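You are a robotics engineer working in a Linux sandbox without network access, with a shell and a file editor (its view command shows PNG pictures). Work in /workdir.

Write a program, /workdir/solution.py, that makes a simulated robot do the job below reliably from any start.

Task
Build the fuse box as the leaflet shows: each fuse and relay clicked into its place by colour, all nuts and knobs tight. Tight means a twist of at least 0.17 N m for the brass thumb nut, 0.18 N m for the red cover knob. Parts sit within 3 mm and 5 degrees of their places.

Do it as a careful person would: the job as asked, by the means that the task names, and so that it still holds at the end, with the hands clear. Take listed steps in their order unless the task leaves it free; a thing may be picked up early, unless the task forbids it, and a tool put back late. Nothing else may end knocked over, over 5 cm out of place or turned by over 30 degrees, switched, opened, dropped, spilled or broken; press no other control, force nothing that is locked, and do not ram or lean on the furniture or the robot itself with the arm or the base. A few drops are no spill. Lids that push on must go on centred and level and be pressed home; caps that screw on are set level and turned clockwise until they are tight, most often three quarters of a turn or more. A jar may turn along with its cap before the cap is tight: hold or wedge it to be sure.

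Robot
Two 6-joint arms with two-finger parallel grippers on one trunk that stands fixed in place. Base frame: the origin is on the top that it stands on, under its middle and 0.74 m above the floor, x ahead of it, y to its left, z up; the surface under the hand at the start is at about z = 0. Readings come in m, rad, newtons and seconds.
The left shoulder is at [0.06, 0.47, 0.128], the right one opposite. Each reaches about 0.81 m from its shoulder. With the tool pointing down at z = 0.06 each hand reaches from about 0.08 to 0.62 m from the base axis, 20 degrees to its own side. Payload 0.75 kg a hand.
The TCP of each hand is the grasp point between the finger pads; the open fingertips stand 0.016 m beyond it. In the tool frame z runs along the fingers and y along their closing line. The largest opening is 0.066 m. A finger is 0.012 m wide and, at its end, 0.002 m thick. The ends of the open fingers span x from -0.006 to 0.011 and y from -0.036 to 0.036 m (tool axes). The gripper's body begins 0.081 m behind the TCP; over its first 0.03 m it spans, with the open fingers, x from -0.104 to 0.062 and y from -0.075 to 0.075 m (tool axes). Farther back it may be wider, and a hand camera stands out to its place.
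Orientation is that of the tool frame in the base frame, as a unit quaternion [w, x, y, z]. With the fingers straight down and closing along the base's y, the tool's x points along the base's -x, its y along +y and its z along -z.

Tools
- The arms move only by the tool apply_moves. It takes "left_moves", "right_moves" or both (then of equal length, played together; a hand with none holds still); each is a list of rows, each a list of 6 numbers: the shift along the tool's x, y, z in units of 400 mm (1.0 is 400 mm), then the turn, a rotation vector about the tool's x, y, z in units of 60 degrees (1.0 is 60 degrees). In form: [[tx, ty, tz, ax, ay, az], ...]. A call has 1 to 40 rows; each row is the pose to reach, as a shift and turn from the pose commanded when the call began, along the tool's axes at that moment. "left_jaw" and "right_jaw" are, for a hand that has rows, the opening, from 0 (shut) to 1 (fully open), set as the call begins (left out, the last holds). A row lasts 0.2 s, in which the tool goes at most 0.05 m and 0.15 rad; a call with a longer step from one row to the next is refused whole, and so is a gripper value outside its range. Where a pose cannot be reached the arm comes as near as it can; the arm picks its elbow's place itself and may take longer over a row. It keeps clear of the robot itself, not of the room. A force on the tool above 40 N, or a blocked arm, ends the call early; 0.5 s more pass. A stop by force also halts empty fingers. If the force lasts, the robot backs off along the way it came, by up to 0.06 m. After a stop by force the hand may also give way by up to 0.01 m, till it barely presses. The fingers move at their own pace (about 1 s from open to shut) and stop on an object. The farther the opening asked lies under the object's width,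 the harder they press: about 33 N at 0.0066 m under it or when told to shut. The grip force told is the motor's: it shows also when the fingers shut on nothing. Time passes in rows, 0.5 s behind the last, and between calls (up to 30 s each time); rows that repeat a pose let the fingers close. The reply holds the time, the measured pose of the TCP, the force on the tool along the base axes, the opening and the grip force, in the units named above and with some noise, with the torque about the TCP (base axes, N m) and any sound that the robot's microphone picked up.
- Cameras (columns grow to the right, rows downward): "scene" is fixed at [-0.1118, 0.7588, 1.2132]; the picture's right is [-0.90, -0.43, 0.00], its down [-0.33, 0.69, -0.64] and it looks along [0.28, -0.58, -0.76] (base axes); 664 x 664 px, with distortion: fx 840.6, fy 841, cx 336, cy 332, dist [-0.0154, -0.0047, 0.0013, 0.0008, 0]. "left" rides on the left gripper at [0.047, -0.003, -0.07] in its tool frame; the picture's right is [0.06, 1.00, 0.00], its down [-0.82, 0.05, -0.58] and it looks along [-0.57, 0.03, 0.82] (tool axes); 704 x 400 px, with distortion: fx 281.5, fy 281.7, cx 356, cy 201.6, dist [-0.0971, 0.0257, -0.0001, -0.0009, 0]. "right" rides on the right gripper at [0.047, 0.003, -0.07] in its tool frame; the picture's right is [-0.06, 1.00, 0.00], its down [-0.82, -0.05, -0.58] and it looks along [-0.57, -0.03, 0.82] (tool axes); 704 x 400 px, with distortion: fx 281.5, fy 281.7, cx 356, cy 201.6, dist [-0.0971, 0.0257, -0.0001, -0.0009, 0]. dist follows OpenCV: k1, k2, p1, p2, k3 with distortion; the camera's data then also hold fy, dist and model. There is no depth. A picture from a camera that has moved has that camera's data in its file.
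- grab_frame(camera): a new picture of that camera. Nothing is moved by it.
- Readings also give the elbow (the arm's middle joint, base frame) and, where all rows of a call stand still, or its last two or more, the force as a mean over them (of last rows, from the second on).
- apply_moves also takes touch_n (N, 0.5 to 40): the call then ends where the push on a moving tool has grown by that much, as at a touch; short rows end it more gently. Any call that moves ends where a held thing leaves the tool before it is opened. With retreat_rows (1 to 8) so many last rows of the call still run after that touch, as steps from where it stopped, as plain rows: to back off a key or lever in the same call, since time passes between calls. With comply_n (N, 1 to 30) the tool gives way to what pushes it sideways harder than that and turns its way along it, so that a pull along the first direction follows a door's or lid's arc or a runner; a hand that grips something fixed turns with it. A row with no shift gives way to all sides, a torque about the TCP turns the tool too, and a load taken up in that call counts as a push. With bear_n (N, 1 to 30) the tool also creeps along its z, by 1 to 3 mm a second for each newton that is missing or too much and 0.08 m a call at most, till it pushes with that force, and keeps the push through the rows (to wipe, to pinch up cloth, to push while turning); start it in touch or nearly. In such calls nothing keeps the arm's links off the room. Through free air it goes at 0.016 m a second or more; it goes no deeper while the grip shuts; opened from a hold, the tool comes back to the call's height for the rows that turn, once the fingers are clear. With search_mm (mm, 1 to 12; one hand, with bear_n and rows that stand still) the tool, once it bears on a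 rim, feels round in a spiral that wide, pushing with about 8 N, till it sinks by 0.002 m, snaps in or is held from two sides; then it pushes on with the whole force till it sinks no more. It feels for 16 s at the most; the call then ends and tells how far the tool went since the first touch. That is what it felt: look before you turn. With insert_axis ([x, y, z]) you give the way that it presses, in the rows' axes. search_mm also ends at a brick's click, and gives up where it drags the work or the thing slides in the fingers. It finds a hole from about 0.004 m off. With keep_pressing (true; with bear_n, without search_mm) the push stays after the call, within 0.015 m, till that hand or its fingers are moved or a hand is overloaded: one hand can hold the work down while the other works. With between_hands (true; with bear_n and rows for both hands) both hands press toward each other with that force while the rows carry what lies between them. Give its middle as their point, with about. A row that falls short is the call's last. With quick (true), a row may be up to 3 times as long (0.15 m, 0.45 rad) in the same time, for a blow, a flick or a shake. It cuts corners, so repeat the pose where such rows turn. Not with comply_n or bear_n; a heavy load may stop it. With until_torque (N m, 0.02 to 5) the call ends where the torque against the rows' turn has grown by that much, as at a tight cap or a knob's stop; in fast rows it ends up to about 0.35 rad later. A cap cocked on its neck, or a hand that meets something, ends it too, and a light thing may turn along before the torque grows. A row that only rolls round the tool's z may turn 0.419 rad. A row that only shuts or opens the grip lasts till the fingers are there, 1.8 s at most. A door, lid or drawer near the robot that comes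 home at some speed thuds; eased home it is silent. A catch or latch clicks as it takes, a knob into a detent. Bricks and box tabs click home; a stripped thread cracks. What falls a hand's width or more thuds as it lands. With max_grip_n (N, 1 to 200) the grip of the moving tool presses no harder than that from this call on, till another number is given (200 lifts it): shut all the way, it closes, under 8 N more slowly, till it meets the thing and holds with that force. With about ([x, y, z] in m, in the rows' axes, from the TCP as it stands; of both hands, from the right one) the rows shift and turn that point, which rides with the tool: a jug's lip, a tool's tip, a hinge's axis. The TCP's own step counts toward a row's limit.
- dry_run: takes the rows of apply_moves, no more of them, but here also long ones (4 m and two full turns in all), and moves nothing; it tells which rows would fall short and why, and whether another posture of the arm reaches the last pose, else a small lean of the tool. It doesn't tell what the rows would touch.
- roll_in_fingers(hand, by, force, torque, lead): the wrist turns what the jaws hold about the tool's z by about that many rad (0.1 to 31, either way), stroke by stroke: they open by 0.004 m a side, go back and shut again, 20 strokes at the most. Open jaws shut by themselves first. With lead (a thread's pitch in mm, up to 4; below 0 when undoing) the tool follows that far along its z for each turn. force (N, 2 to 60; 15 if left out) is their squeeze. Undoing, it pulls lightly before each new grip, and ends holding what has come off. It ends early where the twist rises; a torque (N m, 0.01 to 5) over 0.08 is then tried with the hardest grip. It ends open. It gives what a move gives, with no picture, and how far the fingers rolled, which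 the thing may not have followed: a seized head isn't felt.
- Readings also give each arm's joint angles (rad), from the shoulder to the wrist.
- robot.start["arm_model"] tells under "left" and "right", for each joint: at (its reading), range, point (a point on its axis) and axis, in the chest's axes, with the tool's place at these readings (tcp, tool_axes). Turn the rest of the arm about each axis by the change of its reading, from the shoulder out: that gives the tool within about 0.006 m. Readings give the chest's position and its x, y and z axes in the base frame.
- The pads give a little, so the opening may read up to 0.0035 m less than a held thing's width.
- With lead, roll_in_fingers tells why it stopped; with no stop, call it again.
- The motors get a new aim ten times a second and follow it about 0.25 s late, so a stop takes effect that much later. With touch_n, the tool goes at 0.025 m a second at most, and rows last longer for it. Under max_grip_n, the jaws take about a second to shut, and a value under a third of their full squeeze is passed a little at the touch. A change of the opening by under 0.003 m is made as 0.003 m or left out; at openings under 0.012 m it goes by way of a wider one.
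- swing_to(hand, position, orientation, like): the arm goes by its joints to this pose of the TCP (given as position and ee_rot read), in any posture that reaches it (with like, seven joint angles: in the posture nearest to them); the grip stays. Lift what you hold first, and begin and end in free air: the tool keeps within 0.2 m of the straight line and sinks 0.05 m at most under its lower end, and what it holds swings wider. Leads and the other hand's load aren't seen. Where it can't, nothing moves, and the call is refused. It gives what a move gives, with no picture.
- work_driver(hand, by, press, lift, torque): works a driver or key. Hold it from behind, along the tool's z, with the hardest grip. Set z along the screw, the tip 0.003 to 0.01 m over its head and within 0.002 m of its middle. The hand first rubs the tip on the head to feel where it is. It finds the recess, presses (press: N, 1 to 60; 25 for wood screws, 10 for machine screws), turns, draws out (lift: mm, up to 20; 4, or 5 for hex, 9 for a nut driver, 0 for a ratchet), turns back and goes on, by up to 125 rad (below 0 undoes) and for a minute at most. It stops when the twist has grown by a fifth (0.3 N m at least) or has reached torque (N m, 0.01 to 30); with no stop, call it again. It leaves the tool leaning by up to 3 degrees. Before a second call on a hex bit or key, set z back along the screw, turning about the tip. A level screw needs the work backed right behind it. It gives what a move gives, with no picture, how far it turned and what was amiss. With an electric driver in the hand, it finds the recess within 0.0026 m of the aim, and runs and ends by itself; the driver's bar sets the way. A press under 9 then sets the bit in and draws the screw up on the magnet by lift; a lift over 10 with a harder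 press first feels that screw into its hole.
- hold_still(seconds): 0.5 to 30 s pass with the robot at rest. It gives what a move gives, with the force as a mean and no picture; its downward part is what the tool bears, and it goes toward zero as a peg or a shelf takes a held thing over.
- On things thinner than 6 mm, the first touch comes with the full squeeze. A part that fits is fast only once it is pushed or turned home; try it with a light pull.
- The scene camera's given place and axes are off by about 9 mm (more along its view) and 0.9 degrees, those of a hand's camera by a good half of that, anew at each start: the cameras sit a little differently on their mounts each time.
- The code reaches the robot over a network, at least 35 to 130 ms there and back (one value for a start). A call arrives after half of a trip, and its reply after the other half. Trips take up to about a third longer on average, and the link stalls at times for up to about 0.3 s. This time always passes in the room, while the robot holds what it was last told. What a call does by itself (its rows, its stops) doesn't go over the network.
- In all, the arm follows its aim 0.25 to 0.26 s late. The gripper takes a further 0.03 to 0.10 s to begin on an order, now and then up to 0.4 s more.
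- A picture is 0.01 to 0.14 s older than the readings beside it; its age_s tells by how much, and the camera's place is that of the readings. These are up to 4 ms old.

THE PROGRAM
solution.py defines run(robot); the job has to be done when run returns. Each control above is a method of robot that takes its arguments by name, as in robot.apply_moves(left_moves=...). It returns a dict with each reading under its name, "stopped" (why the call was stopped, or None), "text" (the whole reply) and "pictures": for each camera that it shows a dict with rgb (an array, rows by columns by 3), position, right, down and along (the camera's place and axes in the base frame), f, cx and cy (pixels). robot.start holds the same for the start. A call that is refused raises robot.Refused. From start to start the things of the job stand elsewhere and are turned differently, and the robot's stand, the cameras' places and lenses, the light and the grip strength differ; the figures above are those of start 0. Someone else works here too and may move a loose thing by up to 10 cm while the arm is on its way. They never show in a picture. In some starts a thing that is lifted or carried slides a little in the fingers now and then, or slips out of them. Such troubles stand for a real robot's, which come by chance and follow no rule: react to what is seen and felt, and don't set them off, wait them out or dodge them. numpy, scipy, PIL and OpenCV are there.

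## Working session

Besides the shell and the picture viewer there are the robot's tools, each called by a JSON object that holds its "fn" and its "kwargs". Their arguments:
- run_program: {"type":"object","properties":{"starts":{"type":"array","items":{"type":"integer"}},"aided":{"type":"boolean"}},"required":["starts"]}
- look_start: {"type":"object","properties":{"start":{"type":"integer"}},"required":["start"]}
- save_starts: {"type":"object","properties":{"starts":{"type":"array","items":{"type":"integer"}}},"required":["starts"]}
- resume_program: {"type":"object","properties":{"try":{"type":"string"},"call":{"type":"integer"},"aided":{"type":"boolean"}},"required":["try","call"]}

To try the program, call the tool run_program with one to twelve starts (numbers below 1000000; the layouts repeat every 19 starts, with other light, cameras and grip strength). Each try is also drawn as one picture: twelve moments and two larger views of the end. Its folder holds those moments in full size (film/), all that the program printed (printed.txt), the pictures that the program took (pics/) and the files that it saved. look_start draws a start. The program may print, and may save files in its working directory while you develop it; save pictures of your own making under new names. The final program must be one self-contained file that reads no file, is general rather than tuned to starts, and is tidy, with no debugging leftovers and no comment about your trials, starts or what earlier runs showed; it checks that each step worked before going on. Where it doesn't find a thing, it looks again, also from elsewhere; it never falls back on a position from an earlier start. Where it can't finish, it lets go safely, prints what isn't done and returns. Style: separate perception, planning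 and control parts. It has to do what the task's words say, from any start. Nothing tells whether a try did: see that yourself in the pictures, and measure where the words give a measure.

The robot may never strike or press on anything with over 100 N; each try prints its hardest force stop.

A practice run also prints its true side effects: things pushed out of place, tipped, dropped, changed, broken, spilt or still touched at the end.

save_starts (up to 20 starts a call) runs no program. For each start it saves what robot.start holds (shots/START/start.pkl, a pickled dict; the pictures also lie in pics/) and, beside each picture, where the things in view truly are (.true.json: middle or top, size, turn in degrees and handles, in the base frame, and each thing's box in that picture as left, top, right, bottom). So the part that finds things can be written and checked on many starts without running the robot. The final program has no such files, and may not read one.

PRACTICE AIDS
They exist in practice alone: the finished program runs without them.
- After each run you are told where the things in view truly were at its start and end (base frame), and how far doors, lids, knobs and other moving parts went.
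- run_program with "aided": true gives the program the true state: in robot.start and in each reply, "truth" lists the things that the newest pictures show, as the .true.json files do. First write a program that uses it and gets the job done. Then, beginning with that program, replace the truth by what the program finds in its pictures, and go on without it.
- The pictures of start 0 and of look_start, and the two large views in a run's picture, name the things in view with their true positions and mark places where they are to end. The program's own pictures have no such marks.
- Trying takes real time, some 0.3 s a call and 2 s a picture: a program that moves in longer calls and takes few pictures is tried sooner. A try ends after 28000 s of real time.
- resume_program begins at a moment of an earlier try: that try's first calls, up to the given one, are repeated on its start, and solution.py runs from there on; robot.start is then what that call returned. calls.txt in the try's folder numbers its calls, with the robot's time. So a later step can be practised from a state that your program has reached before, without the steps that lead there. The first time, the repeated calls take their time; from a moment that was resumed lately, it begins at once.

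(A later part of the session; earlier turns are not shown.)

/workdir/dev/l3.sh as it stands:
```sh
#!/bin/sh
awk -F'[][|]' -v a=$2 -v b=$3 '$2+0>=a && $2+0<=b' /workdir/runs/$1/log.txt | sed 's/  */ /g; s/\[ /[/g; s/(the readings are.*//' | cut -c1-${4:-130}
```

{"fn": "run_program", "kwargs": {"starts": [115,116,120,125,98,99,100,102,103,104,105,107], "aided": true}}

```text
start 115: the program ran to its end; ended at 1884 s after 931 calls; force stops 0; side effects: none; picture: runs/022_start115/film.png
truly, at the start (base frame, m): fuse box body middle [0.247, -0.114, 0.039], turned -93.0 degrees; main fuse middle [0.375, 0.067, 0.014], turned -90.0 degrees; flat washer middle [0.368, 0.134, 0.007], turned -88.0 degrees; flat washer middle [0.404, 0.127, 0.012], turned -87.0 degrees; clear cover middle [0.151, 0.178, 0.026], turned -103.0 degrees; red blade fuse middle [0.225, -0.492, 0.022], turned -90.0 degrees; yellow blade fuse middle [0.225, -0.352, 0.022], turned -90.0 degrees; green blade fuse middle [0.225, -0.548, 0.022], turned -90.0 degrees; orange blade fuse middle [0.225, -0.408, 0.022], turned -90.0 degrees; yellow blade fuse middle [0.225, -0.436, 0.022], turned -90.0 degrees; red blade fuse middle [0.225, -0.38, 0.022], turned -90.0 degrees; orange blade fuse middle [0.225, -0.52, 0.022], turned -90.0 degrees; green blade fuse middle [0.225, -0.464, 0.022], turned -90.0 degrees; grey power relay middle [0.295, -0.479, 0.024], turned -90.0 degrees; blue power relay middle [0.295, -0.363, 0.024], turned -90.0 degrees; blue power relay middle [0.295, -0.537, 0.024], turned -90.0 degrees
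truly, at the end (base frame, m): fuse box body middle [0.23, -0.12, 0.039], turned -97.0 degrees; main fuse middle [0.188, -0.185, 0.041], turned -98.0 degrees; clear cover middle [0.197, -0.116, 0.056], turned -97.0 degrees; red blade fuse middle [0.173, -0.111, 0.03], turned -97.0 degrees; yellow blade fuse middle [0.18, -0.051, 0.03], turned -97.0 degrees; green blade fuse middle [0.169, -0.14, 0.03], turned -97.0 degrees; orange blade fuse middle [0.177, -0.081, 0.03], turned -97.0 degrees; yellow blade fuse middle [0.175, -0.096, 0.03], turned -97.0 degrees; red blade fuse middle [0.182, -0.036, 0.03], turned -97.0 degrees; orange blade fuse middle [0.171, -0.126, 0.03], turned -97.0 degrees; green blade fuse middle [0.179, -0.066, 0.03], turned -97.0 degrees; grey power relay middle [0.231, -0.047, 0.032], turned -97.0 degrees; blue power relay middle [0.227, -0.079, 0.032], turned -97.0 degrees; blue power relay middle [0.223, -0.11, 0.032], turned -97.0 degrees; white power relay middle [0.219, -0.142, 0.032], turned -97.0 degrees; brass thumb nut middle [0.162, -0.183, 0.048], turned -95.0 degrees
part 1 (main fuse): the main fuse is not where it was
done 20 time 1884

start 116: the program ran to its end; ended at 2232 s after 1176 calls; force stops 0; side effects: none; picture: runs/022_start116/film.png
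truly, at the start (base frame, m): fuse box body middle [0.182, -0.123, 0.039], turned -77.0 degrees; main fuse middle [0.384, 0.112, 0.014], turned -80.0 degrees; flat washer middle [0.356, 0.153, 0.012], turned -78.0 degrees; flat washer middle [0.404, 0.184, 0.007], turned -92.0 degrees; clear cover middle [0.127, 0.221, 0.026], turned -73.0 degrees; red blade fuse middle [0.225, -0.442, 0.022], turned -90.0 degrees; yellow blade fuse middle [0.225, -0.302, 0.022], turned -90.0 degrees; green blade fuse middle [0.225, -0.498, 0.022], turned -90.0 degrees; orange blade fuse middle [0.225, -0.358, 0.022], turned -90.0 degrees; yellow blade fuse middle [0.225, -0.386, 0.022], turned -90.0 degrees; red blade fuse middle [0.225, -0.33, 0.022], turned -90.0 degrees; orange blade fuse middle [0.225, -0.47, 0.022], turned -90.0 degrees; green blade fuse middle [0.225, -0.414, 0.022], turned -90.0 degrees; grey power relay middle [0.295, -0.429, 0.024], turned -90.0 degrees; blue power relay middle [0.295, -0.313, 0.024], turned -90.0 degrees; blue power relay middle [0.295, -0.487, 0.024], turned -90.0 degrees
truly, at the end (base frame, m): fuse box body middle [0.178, -0.127, 0.039], turned -82.0 degrees; main fuse middle [0.155, -0.202, 0.041], turned -82.0 degrees; clear cover middle [0.144, -0.132, 0.056], turned -81.0 degrees; red blade fuse middle [0.12, -0.134, 0.03], turned -82.0 degrees; yellow blade fuse middle [0.111, -0.074, 0.03], turned -82.0 degrees; green blade fuse middle [0.124, -0.164, 0.03], turned -82.0 degrees; orange blade fuse middle [0.115, -0.104, 0.03], turned -82.0 degrees; yellow blade fuse middle [0.118, -0.119, 0.03], turned -82.0 degrees; red blade fuse middle [0.109, -0.06, 0.03], turned -82.0 degrees; orange blade fuse middle [0.122, -0.149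, 0.03], turned -82.0 degrees; green blade fuse middle [0.114, -0.089, 0.03], turned -82.0 degrees; grey power relay middle [0.159, -0.057, 0.033], turned -82.0 degrees; blue power relay middle [0.164, -0.089, 0.032], turned -82.0 degrees; blue power relay middle [0.168, -0.12, 0.032], turned -82.0 degrees; white power relay middle [0.173, -0.152, 0.032], turned -82.0 degrees; brass thumb nut middle [0.18, -0.199, 0.048], turned -73.0 degrees
part 18 (cover): the fingers missed the cover
part 20 (red knob): it does not go in
part 20 (red knob): it does not go in
part 20 (red knob): it does not go in
part 20 (red knob): it does not go in
done 19 time 2232

start 120: the program ran to its end; ended at 1776 s after 924 calls; force stops 0; side effects: none; picture: runs/022_start120/film.png
truly, at the start (base frame, m): fuse box body middle [0.327, -0.153, 0.039], turned -93.0 degrees; main fuse middle [0.38, 0.06, 0.014], turned -90.0 degrees; flat washer middle [0.36, 0.101, 0.012], turned -101.0 degrees; flat washer middle [0.412, 0.13, 0.007], turned -92.0 degrees; clear cover middle [0.195, 0.195, 0.026], turned -70.0 degrees; red blade fuse middle [0.225, -0.492, 0.022], turned -90.0 degrees; yellow blade fuse middle [0.225, -0.352, 0.022], turned -90.0 degrees; green blade fuse middle [0.225, -0.548, 0.022], turned -90.0 degrees; orange blade fuse middle [0.225, -0.408, 0.022], turned -90.0 degrees; yellow blade fuse middle [0.225, -0.436, 0.022], turned -90.0 degrees; red blade fuse middle [0.225, -0.38, 0.022], turned -90.0 degrees; orange blade fuse middle [0.225, -0.52, 0.022], turned -90.0 degrees; green blade fuse middle [0.225, -0.464, 0.022], turned -90.0 degrees; grey power relay middle [0.295, -0.479, 0.024], turned -90.0 degrees; blue power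 relay middle [0.295, -0.363, 0.024], turned -90.0 degrees; blue power relay middle [0.295, -0.537, 0.024], turned -90.0 degrees
truly, at the end (base frame, m): fuse box body middle [0.315, -0.157, 0.039], turned -95.0 degrees; main fuse middle [0.275, -0.224, 0.041], turned 85.0 degrees; flat washer middle [0.3, -0.227, 0.04], turned -40.0 degrees; clear cover middle [0.282, -0.155, 0.056], turned -95.0 degrees; red blade fuse middle [0.258, -0.15, 0.03], turned -95.0 degrees; yellow blade fuse middle [0.262, -0.09, 0.03], turned -95.0 degrees; green blade fuse middle [0.255, -0.18, 0.03], turned -95.0 degrees; orange blade fuse middle [0.26, -0.12, 0.03], turned -95.0 degrees; yellow blade fuse middle [0.259, -0.135, 0.03], turned -95.0 degrees; red blade fuse middle [0.265, -0.075, 0.03], turned -95.0 degrees; orange blade fuse middle [0.256, -0.165, 0.03], turned -95.0 degrees; green blade fuse middle [0.262, -0.105, 0.03], turned -95.0 degrees; grey power relay middle [0.314, -0.084, 0.032], turned -95.0 degrees; blue power relay middle [0.311, -0.116, 0.032], turned -95.0 degrees; blue power relay middle [0.308, -0.148, 0.032], turned -95.0 degrees; white power relay middle [0.305, -0.18, 0.032], turned -95.0 degrees
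done 20 time 1776

start 125: the program ran to its end; ended at 1799 s after 957 calls; force stops 0; side effects: none; picture: runs/022_start125/film.png
truly, at the start (base frame, m): fuse box body middle [0.213, -0.14, 0.039], turned -102.0 degrees; main fuse middle [0.375, 0.079, 0.014], turned -88.0 degrees; flat washer middle [0.402, 0.115, 0.016], turned -90.0 degrees; clear cover middle [0.152, 0.156, 0.026], turned -82.0 degrees; red blade fuse middle [0.225, -0.492, 0.022], turned -90.0 degrees; yellow blade fuse middle [0.225, -0.352, 0.022], turned -90.0 degrees; green blade fuse middle [0.225, -0.548, 0.022], turned -90.0 degrees; orange blade fuse middle [0.225, -0.408, 0.022], turned -90.0 degrees; yellow blade fuse middle [0.225, -0.436, 0.022], turned -90.0 degrees; red blade fuse middle [0.225, -0.38, 0.022], turned -90.0 degrees; orange blade fuse middle [0.225, -0.52, 0.022], turned -90.0 degrees; green blade fuse middle [0.225, -0.464, 0.022], turned -90.0 degrees; grey power relay middle [0.295, -0.479, 0.024], turned -90.0 degrees; blue power relay middle [0.295, -0.363, 0.024], turned -90.0 degrees; blue power relay middle [0.295, -0.537, 0.024], turned -90.0 degrees; white power relay middle [0.295, -0.421, 0.024], turned -90.0 degrees
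truly, at the end (base frame, m): fuse box body middle [0.203, -0.146, 0.039], turned -104.0 degrees; main fuse middle [0.153, -0.206, 0.041], turned -104.0 degrees; flat washer middle [0.178, -0.213, 0.04], turned -60.0 degrees; clear cover middle [0.171, -0.137, 0.056], turned -105.0 degrees; red blade fuse middle [0.148, -0.13, 0.03], turned -104.0 degrees; yellow blade fuse middle [0.163, -0.072, 0.03], turned -104.0 degrees; green blade fuse middle [0.14, -0.159, 0.03], turned -104.0 degrees; orange blade fuse middle [0.155, -0.101, 0.03], turned -104.0 degrees; yellow blade fuse middle [0.151, -0.115, 0.03], turned -104.0 degrees; red blade fuse middle [0.166, -0.057, 0.03], turned -104.0 degrees; orange blade fuse middle [0.144, -0.145, 0.03], turned -104.0 degrees; green blade fuse middle [0.159, -0.086, 0.03], turned -104.0 degrees; grey power relay middle [0.213, -0.074, 0.032], turned -104.0 degrees; blue power relay middle [0.206, -0.105, 0.032], turned -104.0 degrees; blue power relay middle [0.198, -0.136, 0.032], turned -104.0 degrees; white power relay middle [0.19, -0.167, 0.032], turned -104.0 degrees
done 20 time 1799

start 98: the program ran to its end; ended at 1967 s after 994 calls; force stops 0; side effects: none; picture: runs/022_start98/film.png
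truly, at the start (base frame, m): fuse box body middle [0.33, -0.132, 0.039], turned -101.0 degrees; main fuse middle [0.385, 0.059, 0.014], turned -92.0 degrees; flat washer middle [0.358, 0.095, 0.007], turned -89.0 degrees; flat washer middle [0.397, 0.096, 0.007], turned -87.0 degrees; clear cover middle [0.197, 0.176, 0.026], turned -85.0 degrees; red blade fuse middle [0.225, -0.492, 0.022], turned -90.0 degrees; yellow blade fuse middle [0.225, -0.352, 0.022], turned -90.0 degrees; green blade fuse middle [0.225, -0.548, 0.022], turned -90.0 degrees; orange blade fuse middle [0.225, -0.408, 0.022], turned -90.0 degrees; yellow blade fuse middle [0.225, -0.436, 0.022], turned -90.0 degrees; red blade fuse middle [0.225, -0.38, 0.022], turned -90.0 degrees; orange blade fuse middle [0.225, -0.52, 0.022], turned -90.0 degrees; green blade fuse middle [0.225, -0.464, 0.022], turned -90.0 degrees; grey power relay middle [0.295, -0.479, 0.024], turned -90.0 degrees; blue power relay middle [0.295, -0.363, 0.024], turned -90.0 degrees; blue power relay middle [0.295, -0.537, 0.024], turned -90.0 degrees
truly, at the end (base frame, m): fuse box body middle [0.314, -0.137, 0.039], turned -101.0 degrees; main fuse middle [0.267, -0.2, 0.041], turned 79.0 degrees; flat washer middle [0.242, -0.195, 0.04], turned -53.0 degrees; flat washer middle [0.292, -0.205, 0.04], turned -33.0 degrees; clear cover middle [0.281, -0.132, 0.056], turned -101.0 degrees; red blade fuse middle [0.257, -0.124, 0.03], turned -101.0 degrees; yellow blade fuse middle [0.269, -0.065, 0.03], turned -101.0 degrees; green blade fuse middle [0.251, -0.154, 0.03], turned -101.0 degrees; orange blade fuse middle [0.263, -0.095, 0.03], turned -101.0 degrees; yellow blade fuse middle [0.26, -0.11,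 0.03], turned -101.0 degrees; red blade fuse middle [0.271, -0.051, 0.03], turned -101.0 degrees; orange blade fuse middle [0.254, -0.139, 0.03], turned -101.0 degrees; green blade fuse middle [0.266, -0.08, 0.03], turned -101.0 degrees; grey power relay middle [0.319, -0.065, 0.032], turned -101.0 degrees; blue power relay middle [0.313, -0.096, 0.032], turned -101.0 degrees; blue power relay middle [0.308, -0.128, 0.032], turned -101.0 degrees
part 4 (brass nut): the fingers missed the brass nut
done 20 time 1967

start 99: the program ran to its end; ended at 2136 s after 1158 calls; force stops 0; side effects: none; picture: runs/022_start99/film.png
truly, at the start (base frame, m): fuse box body middle [0.199, -0.106, 0.039], turned -70.0 degrees; main fuse middle [0.381, 0.119, 0.014], turned -90.0 degrees; flat washer middle [0.358, 0.165, 0.016], turned -90.0 degrees; flat washer middle [0.402, 0.165, 0.016], turned -90.0 degrees; clear cover middle [0.127, 0.205, 0.026], turned -122.0 degrees; red blade fuse middle [0.225, -0.442, 0.022], turned -90.0 degrees; yellow blade fuse middle [0.225, -0.302, 0.022], turned -90.0 degrees; green blade fuse middle [0.225, -0.498, 0.022], turned -90.0 degrees; orange blade fuse middle [0.225, -0.358, 0.022], turned -90.0 degrees; yellow blade fuse middle [0.225, -0.386, 0.022], turned -90.0 degrees; red blade fuse middle [0.225, -0.33, 0.022], turned -90.0 degrees; orange blade fuse middle [0.225, -0.47, 0.022], turned -90.0 degrees; green blade fuse middle [0.225, -0.414, 0.022], turned -90.0 degrees; grey power relay middle [0.295, -0.429, 0.024], turned -90.0 degrees; blue power relay middle [0.295, -0.313, 0.024], turned -90.0 degrees; blue power relay middle [0.295, -0.487, 0.024], turned -90.0 degrees
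truly, at the end (base frame, m): fuse box body middle [0.2, -0.108, 0.039], turned -78.0 degrees; main fuse middle [0.183, -0.183, 0.041], turned -78.0 degrees; clear cover middle [0.167, -0.114, 0.056], turned -78.0 degrees; red blade fuse middle [0.143, -0.118, 0.03], turned -78.0 degrees; yellow blade fuse middle [0.13, -0.059, 0.03], turned -78.0 degrees; green blade fuse middle [0.15, -0.147, 0.03], turned -78.0 degrees; orange blade fuse middle [0.136, -0.089, 0.03], turned -78.0 degrees; yellow blade fuse middle [0.14, -0.103, 0.031], turned -78.0 degrees; red blade fuse middle [0.127, -0.044, 0.03], turned -78.0 degrees; orange blade fuse middle [0.146, -0.132, 0.03], turned -78.0 degrees; green blade fuse middle [0.133, -0.074, 0.03], turned -78.0 degrees; grey power relay middle [0.178, -0.038, 0.032], turned -78.0 degrees; blue power relay middle [0.184, -0.07, 0.032], turned -78.0 degrees; blue power relay middle [0.191, -0.101, 0.032], turned -78.0 degrees; white power relay middle [0.198, -0.132, 0.032], turned -78.0 degrees; brass thumb nut middle [0.207, -0.179, 0.048], turned -60.0 degrees
part 20 (red knob): it does not go in
part 20 (red knob): it jams before it is down
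part 20 (red knob): it jams before it is down
part 20 (red knob): it jams before it is down
done 19 time 2136

start 100: the program ran to its end; ended at 1954 s after 1004 calls; force stops 0; side effects: none; picture: runs/022_start100/film.png
truly, at the start (base frame, m): fuse box body middle [0.22, -0.151, 0.039], turned -97.0 degrees; main fuse middle [0.378, 0.078, 0.014], turned -88.0 degrees; flat washer middle [0.349, 0.155, 0.007], turned -93.0 degrees; flat washer middle [0.414, 0.13, 0.007], turned -89.0 degrees; clear cover middle [0.192, 0.201, 0.026], turned -105.0 degrees; red blade fuse middle [0.225, -0.492, 0.022], turned -90.0 degrees; yellow blade fuse middle [0.225, -0.352, 0.022], turned -90.0 degrees; green blade fuse middle [0.225, -0.548, 0.022], turned -90.0 degrees; orange blade fuse middle [0.225, -0.408, 0.022], turned -90.0 degrees; yellow blade fuse middle [0.225, -0.436, 0.022], turned -90.0 degrees; red blade fuse middle [0.225, -0.38, 0.022], turned -90.0 degrees; orange blade fuse middle [0.225, -0.52, 0.022], turned -90.0 degrees; green blade fuse middle [0.225, -0.464, 0.022], turned -90.0 degrees; grey power relay middle [0.295, -0.479, 0.024], turned -90.0 degrees; blue power relay middle [0.295, -0.363, 0.024], turned -90.0 degrees; blue power relay middle [0.295, -0.537, 0.024], turned -90.0 degrees
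truly, at the end (base frame, m): fuse box body middle [0.21, -0.157, 0.039], turned -99.0 degrees; main fuse middle [0.166, -0.221, 0.041], turned 80.0 degrees; clear cover middle [0.177, -0.153, 0.056], turned -100.0 degrees; red blade fuse middle [0.154, -0.146, 0.03], turned -99.0 degrees; yellow blade fuse middle [0.164, -0.087, 0.03], turned -99.0 degrees; green blade fuse middle [0.148, -0.175, 0.03], turned -99.0 degrees; orange blade fuse middle [0.159, -0.116, 0.03], turned -99.0 degrees; yellow blade fuse middle [0.156, -0.131, 0.03], turned -99.0 degrees; red blade fuse middle [0.166, -0.072, 0.03], turned -99.0 degrees; orange blade fuse middle [0.151, -0.161, 0.03], turned -99.0 degrees; green blade fuse middle [0.161, -0.101, 0.03], turned -99.0 degrees; grey power relay middle [0.215, -0.084, 0.032], turned -99.0 degrees; blue power relay middle [0.209, -0.116, 0.032], turned -99.0 degrees; blue power relay middle [0.204, -0.148, 0.032], turned -99.0 degrees; white power relay middle [0.198, -0.179, 0.032], turned -99.0 degrees; brass thumb nut middle [0.14, -0.218, 0.048], turned -53.0 degrees
part 5 (brass nut): stopped in row 5 (left hand): the held thing left the tool; the commanded pose is now the measured one
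part 19 (red knob): the red knob is not where it was
done 20 time 1954

start 102: the program ran to its end; ended at 1716 s after 908 calls; force stops 0; side effects: none; picture: runs/022_start102/film.png
truly, at the start (base frame, m): fuse box body middle [0.27, -0.063, 0.039], turned -90.0 degrees; main fuse middle [0.375, 0.171, 0.014], turned -87.0 degrees; flat washer middle [0.358, 0.215, 0.016], turned -90.0 degrees; flat washer middle [0.402, 0.215, 0.016], turned -90.0 degrees; clear cover middle [0.245, 0.252, 0.026], turned -86.0 degrees; red blade fuse middle [0.225, -0.392, 0.022], turned -90.0 degrees; yellow blade fuse middle [0.225, -0.252, 0.022], turned -90.0 degrees; green blade fuse middle [0.225, -0.448, 0.022], turned -90.0 degrees; orange blade fuse middle [0.225, -0.308, 0.022], turned -90.0 degrees; yellow blade fuse middle [0.225, -0.336, 0.022], turned -90.0 degrees; red blade fuse middle [0.225, -0.28, 0.022], turned -90.0 degrees; orange blade fuse middle [0.225, -0.42, 0.022], turned -90.0 degrees; green blade fuse middle [0.225, -0.364, 0.022], turned -90.0 degrees; grey power relay middle [0.295, -0.379, 0.024], turned -90.0 degrees; blue power relay middle [0.295, -0.263, 0.024], turned -90.0 degrees; blue power relay middle [0.295, -0.437, 0.024], turned -90.0 degrees
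truly, at the end (base frame, m): fuse box body middle [0.258, -0.067, 0.039], turned -95.0 degrees; main fuse middle [0.218, -0.134, 0.041], turned -95.0 degrees; clear cover middle [0.225, -0.063, 0.056], turned -95.0 degrees; red blade fuse middle [0.2, -0.06, 0.03], turned -95.0 degrees; yellow blade fuse middle [0.205, 0.0, 0.03], turned -95.0 degrees; green blade fuse middle [0.198, -0.09, 0.03], turned -95.0 degrees; orange blade fuse middle [0.203, -0.03, 0.03], turned -95.0 degrees; yellow blade fuse middle [0.202, -0.045, 0.03], turned -95.0 degrees; red blade fuse middle [0.207, 0.015, 0.03], turned -95.0 degrees; orange blade fuse middle [0.199, -0.075, 0.03], turned -95.0 degrees; green blade fuse middle [0.205, -0.015, 0.03], turned -95.0 degrees; grey power relay middle [0.256, 0.006, 0.032], turned -95.0 degrees; blue power relay middle [0.253, -0.026, 0.032], turned -95.0 degrees; blue power relay middle [0.251, -0.058, 0.033], turned -95.0 degrees; white power relay middle [0.248, -0.09, 0.032], turned -95.0 degrees; brass thumb nut middle [0.192, -0.132, 0.048], turned -108.0 degrees
done 20 time 1716

start 103: the program ran to its end; ended at 1724 s after 909 calls; force stops 0; side effects: none; picture: runs/022_start103/film.png
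truly, at the start (base frame, m): fuse box body middle [0.329, -0.138, 0.039], turned -77.0 degrees; main fuse middle [0.38, 0.06, 0.014], turned -90.0 degrees; flat washer middle [0.368, 0.098, 0.007], turned -80.0 degrees; flat washer middle [0.402, 0.115, 0.016], turned -90.0 degrees; clear cover middle [0.196, 0.165, 0.026], turned -99.0 degrees; red blade fuse middle [0.225, -0.492, 0.022], turned -90.0 degrees; yellow blade fuse middle [0.225, -0.352, 0.022], turned -90.0 degrees; green blade fuse middle [0.225, -0.548, 0.022], turned -90.0 degrees; orange blade fuse middle [0.225, -0.408, 0.022], turned -90.0 degrees; yellow blade fuse middle [0.225, -0.436, 0.022], turned -90.0 degrees; red blade fuse middle [0.225, -0.38, 0.022], turned -90.0 degrees; orange blade fuse middle [0.225, -0.52, 0.022], turned -90.0 degrees; green blade fuse middle [0.225, -0.464, 0.022], turned -90.0 degrees; grey power relay middle [0.295, -0.479, 0.024], turned -90.0 degrees; blue power relay middle [0.295, -0.363, 0.024], turned -90.0 degrees; blue power relay middle [0.295, -0.537, 0.024], turned -90.0 degrees
truly, at the end (base frame, m): fuse box body middle [0.321, -0.142, 0.039], turned -80.0 degrees; main fuse middle [0.301, -0.217, 0.041], turned -80.0 degrees; flat washer middle [0.276, -0.222, 0.04], turned -40.0 degrees; flat washer middle [0.326, -0.213, 0.04], turned -57.0 degrees; clear cover middle [0.289, -0.148, 0.056], turned -80.0 degrees; red blade fuse middle [0.263, -0.15, 0.03], turned -80.0 degrees; yellow blade fuse middle [0.253, -0.091, 0.03], turned -80.0 degrees; green blade fuse middle [0.269, -0.18, 0.03], turned -80.0 degrees; orange blade fuse middle [0.258, -0.121, 0.03], turned -80.0 degrees; yellow blade fuse middle [0.261, -0.135, 0.03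], turned -80.0 degrees; red blade fuse middle [0.25, -0.076, 0.03], turned -80.0 degrees; orange blade fuse middle [0.266, -0.165, 0.03], turned -80.0 degrees; green blade fuse middle [0.256, -0.106, 0.03], turned -80.0 degrees; grey power relay middle [0.3, -0.072, 0.032], turned -80.0 degrees; blue power relay middle [0.306, -0.103, 0.032], turned -80.0 degrees; blue power relay middle [0.312, -0.135, 0.032], turned -80.0 degrees
part 19 (red knob): it jams before it is down
part 19 (red knob): it jams before it is down
part 19 (red knob): it jams before it is down
part 19 (red knob): it jams before it is down
done 18 time 1724

start 104: the program ran to its end; ended at 1783 s after 929 calls; force stops 0; side effects: none; picture: runs/022_start104/film.png
truly, at the start (base frame, m): fuse box body middle [0.242, -0.075, 0.039], turned -80.0 degrees; main fuse middle [0.376, 0.168, 0.014], turned -88.0 degrees; flat washer middle [0.358, 0.215, 0.016], turned -90.0 degrees; flat washer middle [0.402, 0.215, 0.016], turned -90.0 degrees; clear cover middle [0.208, 0.225, 0.026], turned -84.0 degrees; red blade fuse middle [0.225, -0.392, 0.022], turned -90.0 degrees; yellow blade fuse middle [0.225, -0.252, 0.022], turned -90.0 degrees; green blade fuse middle [0.225, -0.448, 0.022], turned -90.0 degrees; orange blade fuse middle [0.225, -0.308, 0.022], turned -90.0 degrees; yellow blade fuse middle [0.225, -0.336, 0.022], turned -90.0 degrees; red blade fuse middle [0.225, -0.28, 0.022], turned -90.0 degrees; orange blade fuse middle [0.225, -0.42, 0.022], turned -90.0 degrees; green blade fuse middle [0.225, -0.364, 0.022], turned -90.0 degrees; grey power relay middle [0.295, -0.379, 0.024], turned -90.0 degrees; blue power relay middle [0.295,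 -0.263, 0.024], turned -90.0 degrees; blue power relay middle [0.295, -0.437, 0.024], turned -90.0 degrees
truly, at the end (base frame, m): fuse box body middle [0.236, -0.082, 0.039], turned -87.0 degrees; main fuse middle [0.207, -0.154, 0.041], turned -87.0 degrees; clear cover middle [0.203, -0.084, 0.056], turned -87.0 degrees; green blade fuse middle [0.179, -0.113, 0.03], turned -87.0 degrees; white power relay middle [0.229, -0.106, 0.032], turned -87.0 degrees; brass thumb nut middle [0.181, -0.156, 0.048], turned -84.0 degrees; red cover knob middle [0.208, -0.193, 0.072], turned -93.0 degrees; brass thumb nut middle [0.231, -0.153, 0.048], turned -69.0 degrees; leaflet middle [0.554, -0.207, 0.133], turned -77.0 degrees
done 20 time 1783

start 105: the program ran to its end; ended at 1748 s after 882 calls; force stops 0; side effects: none; picture: runs/022_start105/film.png
truly, at the start (base frame, m): fuse box body middle [0.261, -0.068, 0.039], turned -80.0 degrees; main fuse middle [0.381, 0.172, 0.014], turned -79.0 degrees; flat washer middle [0.358, 0.215, 0.016], turned -90.0 degrees; flat washer middle [0.402, 0.215, 0.016], turned -90.0 degrees; clear cover middle [0.234, 0.228, 0.026], turned -103.0 degrees; red blade fuse middle [0.225, -0.392, 0.022], turned -90.0 degrees; yellow blade fuse middle [0.225, -0.252, 0.022], turned -90.0 degrees; green blade fuse middle [0.225, -0.448, 0.022], turned -90.0 degrees; orange blade fuse middle [0.225, -0.308, 0.022], turned -90.0 degrees; yellow blade fuse middle [0.225, -0.336, 0.022], turned -90.0 degrees; red blade fuse middle [0.225, -0.28, 0.022], turned -90.0 degrees; orange blade fuse middle [0.225, -0.42, 0.022], turned -90.0 degrees; green blade fuse middle [0.225, -0.364, 0.022],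 turned -90.0 degrees; grey power relay middle [0.295, -0.379, 0.024], turned -90.0 degrees; blue power relay middle [0.295, -0.263, 0.024], turned -90.0 degrees; blue power relay middle [0.295, -0.437, 0.024], turned -90.0 degrees
truly, at the end (base frame, m): fuse box body middle [0.252, -0.07, 0.039], turned -83.0 degrees; main fuse middle [0.227, -0.144, 0.041], turned -84.0 degrees; clear cover middle [0.218, -0.074, 0.056], turned -83.0 degrees; red blade fuse middle [0.194, -0.075, 0.03], turned -83.0 degrees; yellow blade fuse middle [0.186, -0.016, 0.03], turned -83.0 degrees; green blade fuse middle [0.197, -0.105, 0.03], turned -83.0 degrees; orange blade fuse middle [0.19, -0.045, 0.03], turned -83.0 degrees; yellow blade fuse middle [0.192, -0.06, 0.03], turned -83.0 degrees; red blade fuse middle [0.185, -0.001, 0.03], turned -83.0 degrees; orange blade fuse middle [0.195, -0.09, 0.03], turned -83.0 degrees; green blade fuse middle [0.188, -0.03, 0.03], turned -83.0 degrees; grey power relay middle [0.236, 0.001, 0.032], turned -83.0 degrees; blue power relay middle [0.239, -0.031, 0.032], turned -83.0 degrees; blue power relay middle [0.243, -0.063, 0.032], turned -83.0 degrees; white power relay middle [0.246, -0.095, 0.032], turned -83.0 degrees; brass thumb nut middle [0.201, -0.148, 0.048], turned -64.0 degrees
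done 20 time 1748

start 107: the program ran to its end; ended at 1795 s after 916 calls; force stops 0; side effects: none; picture: runs/022_start107/film.png
truly, at the start (base frame, m): fuse box body middle [0.23, -0.068, 0.039], turned -81.0 degrees; main fuse middle [0.385, 0.123, 0.014], turned -100.0 degrees; flat washer middle [0.358, 0.165, 0.016], turned -90.0 degrees; flat washer middle [0.402, 0.165, 0.016], turned -90.0 degrees; clear cover middle [0.137, 0.225, 0.026], turned -111.0 degrees; red blade fuse middle [0.225, -0.442, 0.022], turned -90.0 degrees; yellow blade fuse middle [0.225, -0.302, 0.022], turned -90.0 degrees; green blade fuse middle [0.225, -0.498, 0.022], turned -90.0 degrees; orange blade fuse middle [0.225, -0.358, 0.022], turned -90.0 degrees; yellow blade fuse middle [0.225, -0.386, 0.022], turned -90.0 degrees; red blade fuse middle [0.225, -0.33, 0.022], turned -90.0 degrees; orange blade fuse middle [0.225, -0.47, 0.022], turned -90.0 degrees; green blade fuse middle [0.225, -0.414, 0.022], turned -90.0 degrees; grey power relay middle [0.295, -0.429, 0.024], turned -90.0 degrees; blue power relay middle [0.295, -0.313, 0.024], turned -90.0 degrees; blue power relay middle [0.295, -0.487, 0.024], turned -90.0 degrees
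truly, at the end (base frame, m): fuse box body middle [0.222, -0.076, 0.039], turned -86.0 degrees; main fuse middle [0.194, -0.149, 0.041], turned 94.0 degrees; clear cover middle [0.189, -0.077, 0.056], turned -86.0 degrees; red blade fuse middle [0.164, -0.078, 0.03], turned -86.0 degrees; yellow blade fuse middle [0.159, -0.018, 0.03], turned -86.0 degrees; green blade fuse middle [0.166, -0.108, 0.03], turned -86.0 degrees; orange blade fuse middle [0.162, -0.048, 0.03], turned -86.0 degrees; yellow blade fuse middle [0.162, -0.063, 0.03], turned -86.0 degrees; red blade fuse middle [0.158, -0.003, 0.03], turned -86.0 degrees; orange blade fuse middle [0.165, -0.093, 0.03], turned -86.0 degrees; green blade fuse middle [0.16, -0.033, 0.03], turned -86.0 degrees; grey power relay middle [0.208, -0.004, 0.032], turned -86.0 degrees; blue power relay middle [0.21, -0.036, 0.032], turned -86.0 degrees; blue power relay middle [0.213, -0.068, 0.032], turned -86.0 degrees; white power relay middle [0.215, -0.1, 0.032], turned -86.0 degrees; brass thumb nut middle [0.219, -0.147, 0.048], turned -87.0 degrees
done 20 time 1795
```

```bash
cd /workdir; for r in 103 99 116; do grep -a "CHECKPOINT" runs/022_start$r/log.txt | tail -7 | cut -c1-70; done; dev/l3.sh 022_start103 780 910 150
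```

```text
[669|p92|1287s] CHECKPOINT 669 part 17 (green fuse)
[693|p94|1329s] CHECKPOINT 693 part 18 (cover)
[719|p98|1370s] CHECKPOINT 719 part 19 (red knob)
[828|p110|1582s] CHECKPOINT 828 setback
[854|p113|1624s] CHECKPOINT 854 setback
[877|p116|1663s] CHECKPOINT 877 setback
[903|p119|1707s] CHECKPOINT 903 setback
[683|p94|1307s] CHECKPOINT 683 part 18 (cover)
[736|p98|1391s] CHECKPOINT 736 part 19 (red knob)
[858|p111|1600s] CHECKPOINT 858 part 20 (red knob)
[945|p114|1762s] CHECKPOINT 945 setback
[1102|p131|2042s] CHECKPOINT 1102 setback
[1126|p134|2079s] CHECKPOINT 1126 setback
[1152|p137|2119s] CHECKPOINT 1152 setback
[676|p96|1326s] CHECKPOINT 676 setback
[715|p104|1408s] CHECKPOINT 715 part 19 (red knob)
[833|p117|1615s] CHECKPOINT 833 part 20 (red knob)
[920|p120|1776s] CHECKPOINT 920 setback
[1007|p123|1927s] CHECKPOINT 1007 setback
[1087|p126|2068s] CHECKPOINT 1087 setback
[1171|p129|2218s] CHECKPOINT 1171 setback
[781|p104|1491s] settled 1 [0.4 -0.5 0.52] [0.66 1.37 0. -0.73 0.42 -0.31 0.85 1.78 0. 2. 0.81 -0.46]
[783|p104|1499s] stroke 5.79 z 71.8 tips [-0.14 -0.09 5.63] [-0.05, 0.28, 0.03] 0.0241
[786|p105|1504s] box [288.3 -146.1 0.1 0. 0. -80.1] [-0. -0.2 0. ] 160 0.88
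[786|p105|1504s] nut [0.8 1.9 -0.2 -0. 0. -0. ] 0.49
[788|p105|1506s] settled 1 [0.04 -0.34 -0.7 ] [0.66 1.62 0. -0.73 0.42 -0.31 0.85 1.53 0. 2. 0.81 -0.46]
[790|p105|1514s] stroke 5.79 z 70.9 tips [-0.49 -0.84 4.65] [-0.15, 0.4, 0.03] 0.0241
[793|p106|1519s] box [288. -146.1 0.1 0. 0. -79.8] [-0.1 -0.3 0.3] 155 0.87
[793|p106|1519s] nut [0.9 2.1 -0.2 -0. 0. -0. ] 0.42
[795|p106|1522s] settled 1 [0.12 0.59 0.69] [0.71 1.62 0. -0.73 0.42 -0.31 0.8 1.53 0. 2. 0.81 -0.46]
[797|p106|1530s] stroke 5.79 z 70.0 tips [-1.1 -0.25 6.14] [-0.18, 0.42, 0.0] 0.0241
[800|p107|1536s] box [287.4 -146.2 0.1 0. 0. -79.5] [-0. -0.6 0.3] 150 0.85
[800|p107|1536s] nut [0.8 1.3 -0.1 -0. 0. -0. ] 0.45
[803|p107|1540s] settled 2 [0.27 0.28 -0.42] [0.71 1.49 0. -0.99 0.31 -0.31 0.8 1.66 0. 2. 0.91 -0.46]
[805|p107|1548s] stroke 5.79 z 69.1 tips [-0.09 0.56 5.15] [-0.03, 0.14, 0.04] 0.0241
[808|p108|1553s] box [287.6 -146.1 0.1 -0. 0. -79.5] [-0. 0.2 -0. ] 151 0.85
[808|p108|1553s] nut [0.6 2. -0.2 -0. 0. -0. ] 0.51
[812|p108|1559s] settled 2 [0.57 0.17 -0.56] [0.71 1.49 0. -0.99 0.3 -0.31 0.8 1.66 0. 2. 0.51 -0.46]
[814|p108|1564s] < apply_moves stopped in row 17 (right hand): the torque grew by the amount asked; the commanded pose is now the measured one {}
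[815|p108|1565s] stroke 3.01 z 68.6 tips [-0.01 -1.46 4.52] [0.09, 0.19, -0.01] 0.0245
[818|p109|1568s] box [287.4 -146.1 -0.1 0. -0. -79.6] [-0. -0.1 -0.1] 148 0.81
[818|p109|1568s] nut [0.6 1.8 -0.1 -0. 0. -0. ] 0.39
[821|p110|1571s] box [287.7 -146.3 0. 0. -0. -79.5] [0.2 0.3 0.1] 208 0.87
[821|p110|1571s] seated? red knob [0.2 0.6 -1.4 -0.3 0.2 0. ] 46 [0.9, 0.08, 0.47]
[825|p110|1578s] settled 1 [0.32 -0.35 0.24] [0.71 1.49 0. -0.99 0.36 -0.31 0.8 1.66 0. 2. 0.45 -0.46]
[827|p110|1581s] < apply_moves stopped in row 4 (right hand): the torque grew by the amount asked; the commanded pose is now the measured one {}
[828|p110|1582s] tighten 0.081 True 0.0245
[828|p110|1582s] SETBACK part 19 (red knob) it jams before it is down
[828|p110|1582s] CHECKPOINT 828 setback
[833|p111|1592s] find box [287.5 -146.4 0.3 0.1 -0. -79.9] 593 0.72
[837|p112|1605s] box [287.4 -146.4 0.1 0. 0. -79.7] [-0.1 -0.1 0.2] 199 0.88
[837|p112|1605s] nut [0.5 1.4 -0.1 -0. 0. -0. ] 0.49
[840|p112|1610s] settled 1 [-0.08 -0.01 -0.09] [0.71 1.56 0. -0.94 0.45 -0.31 0.8 1.59 0. 1.95 0.36 -0.46]
[842|p112|1612s] < apply_moves stopped in row 2 (right hand): the torque grew by the amount asked; the commanded pose is now the measured one {}
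[843|p112|1612s] stroke 0.06 z 68.5 tips [-0.05 0.03 5.11] [0.04, 0.07, -0.05] 0.0241
[846|p113|1614s] box [287.6 -146.1 -0. 0. -0. -79.5] [-0.2 0.2 0.2] 138 0.79
[846|p113|1614s] nut [0.6 1.7 -0.2 -0. 0. -0. ] 0.46
[851|p113|1621s] settled 4 [-0.12 0.43 0.72] [0.53 1.33 0. -0.04 0.37 -0.45 0.61 1.82 0. 1.04 0.44 -0.6 ]
[853|p113|1624s] < apply_moves stopped in row 3 (right hand): the torque grew by the amount asked; the commanded pose is now the measured one {}
[854|p113|1624s] tighten 0.045 True 0.0245
[854|p113|1624s] SETBACK part 19 (red knob) it jams before it is down
[854|p113|1624s] CHECKPOINT 854 setback
[859|p114|1635s] find box [286.9 -146.5 0.5 0. 0. -79.8] 588 0.72
[863|p115|1648s] box [287.3 -146.1 0. 0. -0. -79.6] [-0.3 0.4 0.2] 190 0.87
[863|p115|1648s] nut [0.5 1.4 -0.1 -0. 0. -0. ] 0.53
[866|p115|1652s] settled 1 [0.12 -0.44 0.25] [0.53 1.33 0. -0.04 0.4 -0.45 0.61 1.82 0. 1.04 0.42 -0.6 ]
[868|p115|1654s] < apply_moves stopped in row 2 (right hand): the torque grew by the amount asked; the commanded pose is now the measured one {}
[869|p115|1655s] stroke 0.06 z 68.4 tips [0.12 -0.26 5.33] [0.01, 0.0, 0.0] 0.0241
[872|p116|1657s] box [287.3 -145.9 -0. 0. -0. -79.6] [-0.2 0.1 0. ] 144 0.83
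[872|p116|1657s] nut [0.6 1.6 -0.1 -0. 0. -0. ] 0.43
[874|p116|1660s] settled 1 [-0.12 0.34 0.71] [0.53 1.1 0. 0.15 0.24 -0.45 0.61 2.05 0. 0.86 0.57 -0.6 ]
[876|p116|1663s] < apply_moves stopped in row 3 (right hand): the torque grew by the amount asked; the commanded pose is now the measured one {}
[877|p116|1663s] tighten 0.059 True 0.0245
[877|p116|1663s] SETBACK part 19 (red knob) it jams before it is down
[877|p116|1663s] CHECKPOINT 877 setback
[882|p117|1674s] find box [287.1 -146.6 0.4 0.1 -0. -79.9] 592 0.72
[886|p118|1687s] box [287.3 -146.1 0.1 0. 0. -79.6] [-0.4 0.3 0.3] 198 0.86
[886|p118|1687s] nut [0.6 1.4 -0.1 -0. 0. -0. ] 0.57
[891|p118|1694s] settled 3 [-0.41 -0.21 0.15] [0.53 1.74 0. 0.32 0.27 -0.45 0.61 1.49 0. 0.69 0.6 -0.6 ]
[893|p118|1696s] < apply_moves stopped in row 2 (right hand): the torque grew by the amount asked; the commanded pose is now the measured one {}
[894|p118|1697s] stroke 0.05 z 68.3 tips [0.41 1.01 5.15] [-0.05, 0.02, -0.03] 0.0241
[897|p119|1699s] box [287.5 -146.2 0. 0. -0. -79.5] [0.1 0.2 0.1] 145 0.83
[897|p119|1699s] nut [0.5 1.8 -0.2 -0. 0. -0. ] 0.53
[900|p119|1704s] settled 2 [0.7 0.14 0.76] [0.53 1.74 0. -0.52 0.01 -0.45 0.61 1.49 0. 1.53 0.85 -0.6 ]
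[902|p119|1706s] < apply_moves stopped in row 3 (right hand): the torque grew by the amount asked; the commanded pose is now the measured one {}
[903|p119|1707s] tighten 0.057 True 0.0245
[903|p119|1707s] SETBACK part 19 (red knob) it jams before it is down
[903|p119|1707s] CHECKPOINT 903 setback
[908|p120|1718s] find box [287.2 -146.5 0.4 0. -0.1 -79.8] 576 0.7
[908|p120|1718s] STOPPED gave up on part 19 (red knob)
[909|p120|1724s] END
```

```bash
cd /workdir; dev/l3.sh 022_start103 693 782 130 | grep -av "settled\|  box \|\] box"; echo; for r in runs/022_* runs/016_*; do echo -n "$r: "; grep -a -B12 "tighten" $r/log.txt | grep -a "stroke" | awk '{printf "%s ", $5}'; echo; done
```

```text
[693|p94|1329s] CHECKPOINT 693 part 18 (cover)
[693|p94|1329s] STEP part 18 (cover) right -28.0 180.0
[695|p95|1333s] locate cover [193.9 165.8 -1.3 -0.2 -0. -98.9] [-0.39 1.14 -1.27] 143 1.0
[695|p95|1333s] room 101.6
[703|p95|1345s] grasp cover tips [0.2 0.12 -2.73] w 0.0133 33.1
[706|p96|1352s] hold [0.2 -0.2 -0.7 -0.2 -0.5 0.1] 45 0.88
[712|p96|1362s] dipped [-1.2 1.2 13.5 1. 0.7 0.1] [-0.4, 0.3, -1.4]
[714|p97|1364s] hold [0.2 -0.2 0.9 -0.3 0.7 0.2] 57 0.88
[714|p97|1364s] in [-1.1 2. 10.7 1.3 1.8 -0.1] [-0.5, -0.4, -2.1]
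[715|p97|1366s] down [0.7 -0.6 0.6 0.2 -0.1 -0.1] [2.9, 2.9, -1.9]
[719|p98|1370s] seated? cover [-0.1 -0.4 0.1 -0. 0.1 -0.2] 76 [1.0, 0.13, 0.39, 0.32, 0.27]
[719|p98|1370s] CHECKPOINT 719 part 19 (red knob)
[722|p99|1380s] locate red knob [369.4 270.7 7.1 -0. 0. 0. ] [0.94 -0.24 0.59] 46 0.9
[722|p99|1380s] room 8.1
[728|p99|1390s] grasp red knob tips [-0.18 0.25 0.27] w 0.0248 33.1
[731|p99|1399s] laid red knob [160.8 19.4 0.5 -0.1 -0.1 0.2] lean 1 [0.1, 2.0, -1.0]
[734|p99|1403s] STEP part 19 (red knob) right 0.0 45.0
[737|p100|1414s] locate red knob [160.2 20.9 0.2 -0. 0. 0.2] [-0.57 1.49 0.16] 48 0.94
[737|p100|1414s] room 23.5
[742|p100|1422s] grasp red knob tips [-0.1 0.95 1.49] w 0.0245 33.0
[745|p101|1428s] hold [-0.7 0. 0.5 -0. 0.2 0. ] 46 0.9
[756|p101|1444s] dipped [0.5 0.8 13.4 -0.5 -0.1 0. ] [0.1, 2.5, 2.3]
[757|p101|1445s] sunk False [0.4 0.7 13.4 -0.5 -0.1 0.1]
[759|p101|1449s] in [0.4 0.3 9.6 -0.1 -0.6 -57.1] [-0.9, -1.6, 0.8]
[763|p102|1455s] nut [0.7 1.9 -0.2 -0. 0. 0. ] 0.45
[767|p102|1465s] stroke 5.79 z 73.7 tips [-0.67 -0.44 6. ] [0.12, 0.19, 0.05] 0.0245
[770|p103|1470s] nut [0.7 1.8 -0.2 -0. 0. -0. ] 0.51
[776|p103|1483s] stroke 5.79 z 72.7 tips [-0.45 -1.05 5.04] [0.3, 0.04, 0.03] 0.0245
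[779|p104|1488s] nut [0.7 1.9 -0.2 -0. -0. -0. ] 0.47

runs/022_start100: 42.6 42.1 42.2 41.8 65.4 65.1 66.0 65.7 
runs/022_start102: 42.5 42.1 42.2 41.8 66.0 65.7 66.2 65.9 
runs/022_start103: 42.2 41.8 41.9 41.5 69.1 68.6 68.5 68.4 68.3 
runs/022_start104: 42.9 42.5 42.7 42.3 65.6 65.3 65.8 65.4 
runs/022_start105: 42.9 42.4 42.4 41.9 65.8 65.5 65.8 65.4 
runs/022_start107: 42.1 41.6 41.5 41.1 66.3 65.9 64.4 64.0 
runs/022_start115: 42.6 42.1 42.8 42.3 65.5 65.2 65.9 65.5 
runs/022_start116: 41.7 41.3 41.6 41.1 65.5 65.0 
runs/022_start120: 42.5 42.0 42.0 41.6 64.6 64.3 65.3 64.9 
runs/022_start125: 43.0 42.7 43.0 42.6 65.6 65.3 66.5 66.3 
runs/022_start98: 42.6 42.2 42.1 41.8 64.9 64.5 65.7 65.4 
runs/022_start99: 42.5 42.0 41.5 41.1 65.9 65.4 70.2 69.7 69.6 69.5 
runs/016_start57: 42.2 41.8 41.6 41.3 40.9 65.3 65.0 65.4 65.1 
runs/016_start59: 42.0 41.5 42.1 41.6 
runs/016_start60: 42.1 41.5 
runs/016_start61: 41.8 41.4 42.2 41.8 
runs/016_start62: 42.9 42.4 42.6 42.1 66.6 64.9 64.6 
runs/016_start63: 42.9 42.5 42.3 41.8 65.0 64.6 66.2 65.9 
runs/016_start64: 42.5 42.0 41.9 42.0 41.6 
runs/016_start66: 42.4 42.0 40.7 40.2 
runs/016_start70: 42.9 42.4 40.8 40.2 65.5 65.2 65.7 65.4 
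runs/016_start72: 42.3 41.8 41.5 40.9 
runs/016_start74: 42.6 42.2 41.7 41.2 
runs/016_start75: 42.6 42.1 41.8 41.3 65.0 64.7 65.5 65.2 
```

```bash
cd /workdir/dev; python3 vv.py 3 0.8 0 022_start103:99,100,101,108,109,110 ; cat vv.py | head -30
```

```text
from lib import *
# vv.py cols scale crop run:idx,idx ...
cols,sc,cr=int(sys.argv[1]),float(sys.argv[2]),int(sys.argv[3]); ims=[]
for a in sys.argv[4:]:
  r,ix=a.split(':')
  for v in views_of(r,[int(i) for i in ix.split(',')]):
    im=v.raw[::-1,::-1,::-1][:,cr:704-cr].copy(); im=cv2.resize(im,None,fx=sc,fy=sc,interpolation=cv2.INTER_CUBIC if sc>1 else cv2.INTER_AREA)
    cv2.putText(im,f'{r[-3:]} p{v.index}',(4,14),0,0.5,(0,255,255),1); ims.append(im)
sheet(ims,cols)
```

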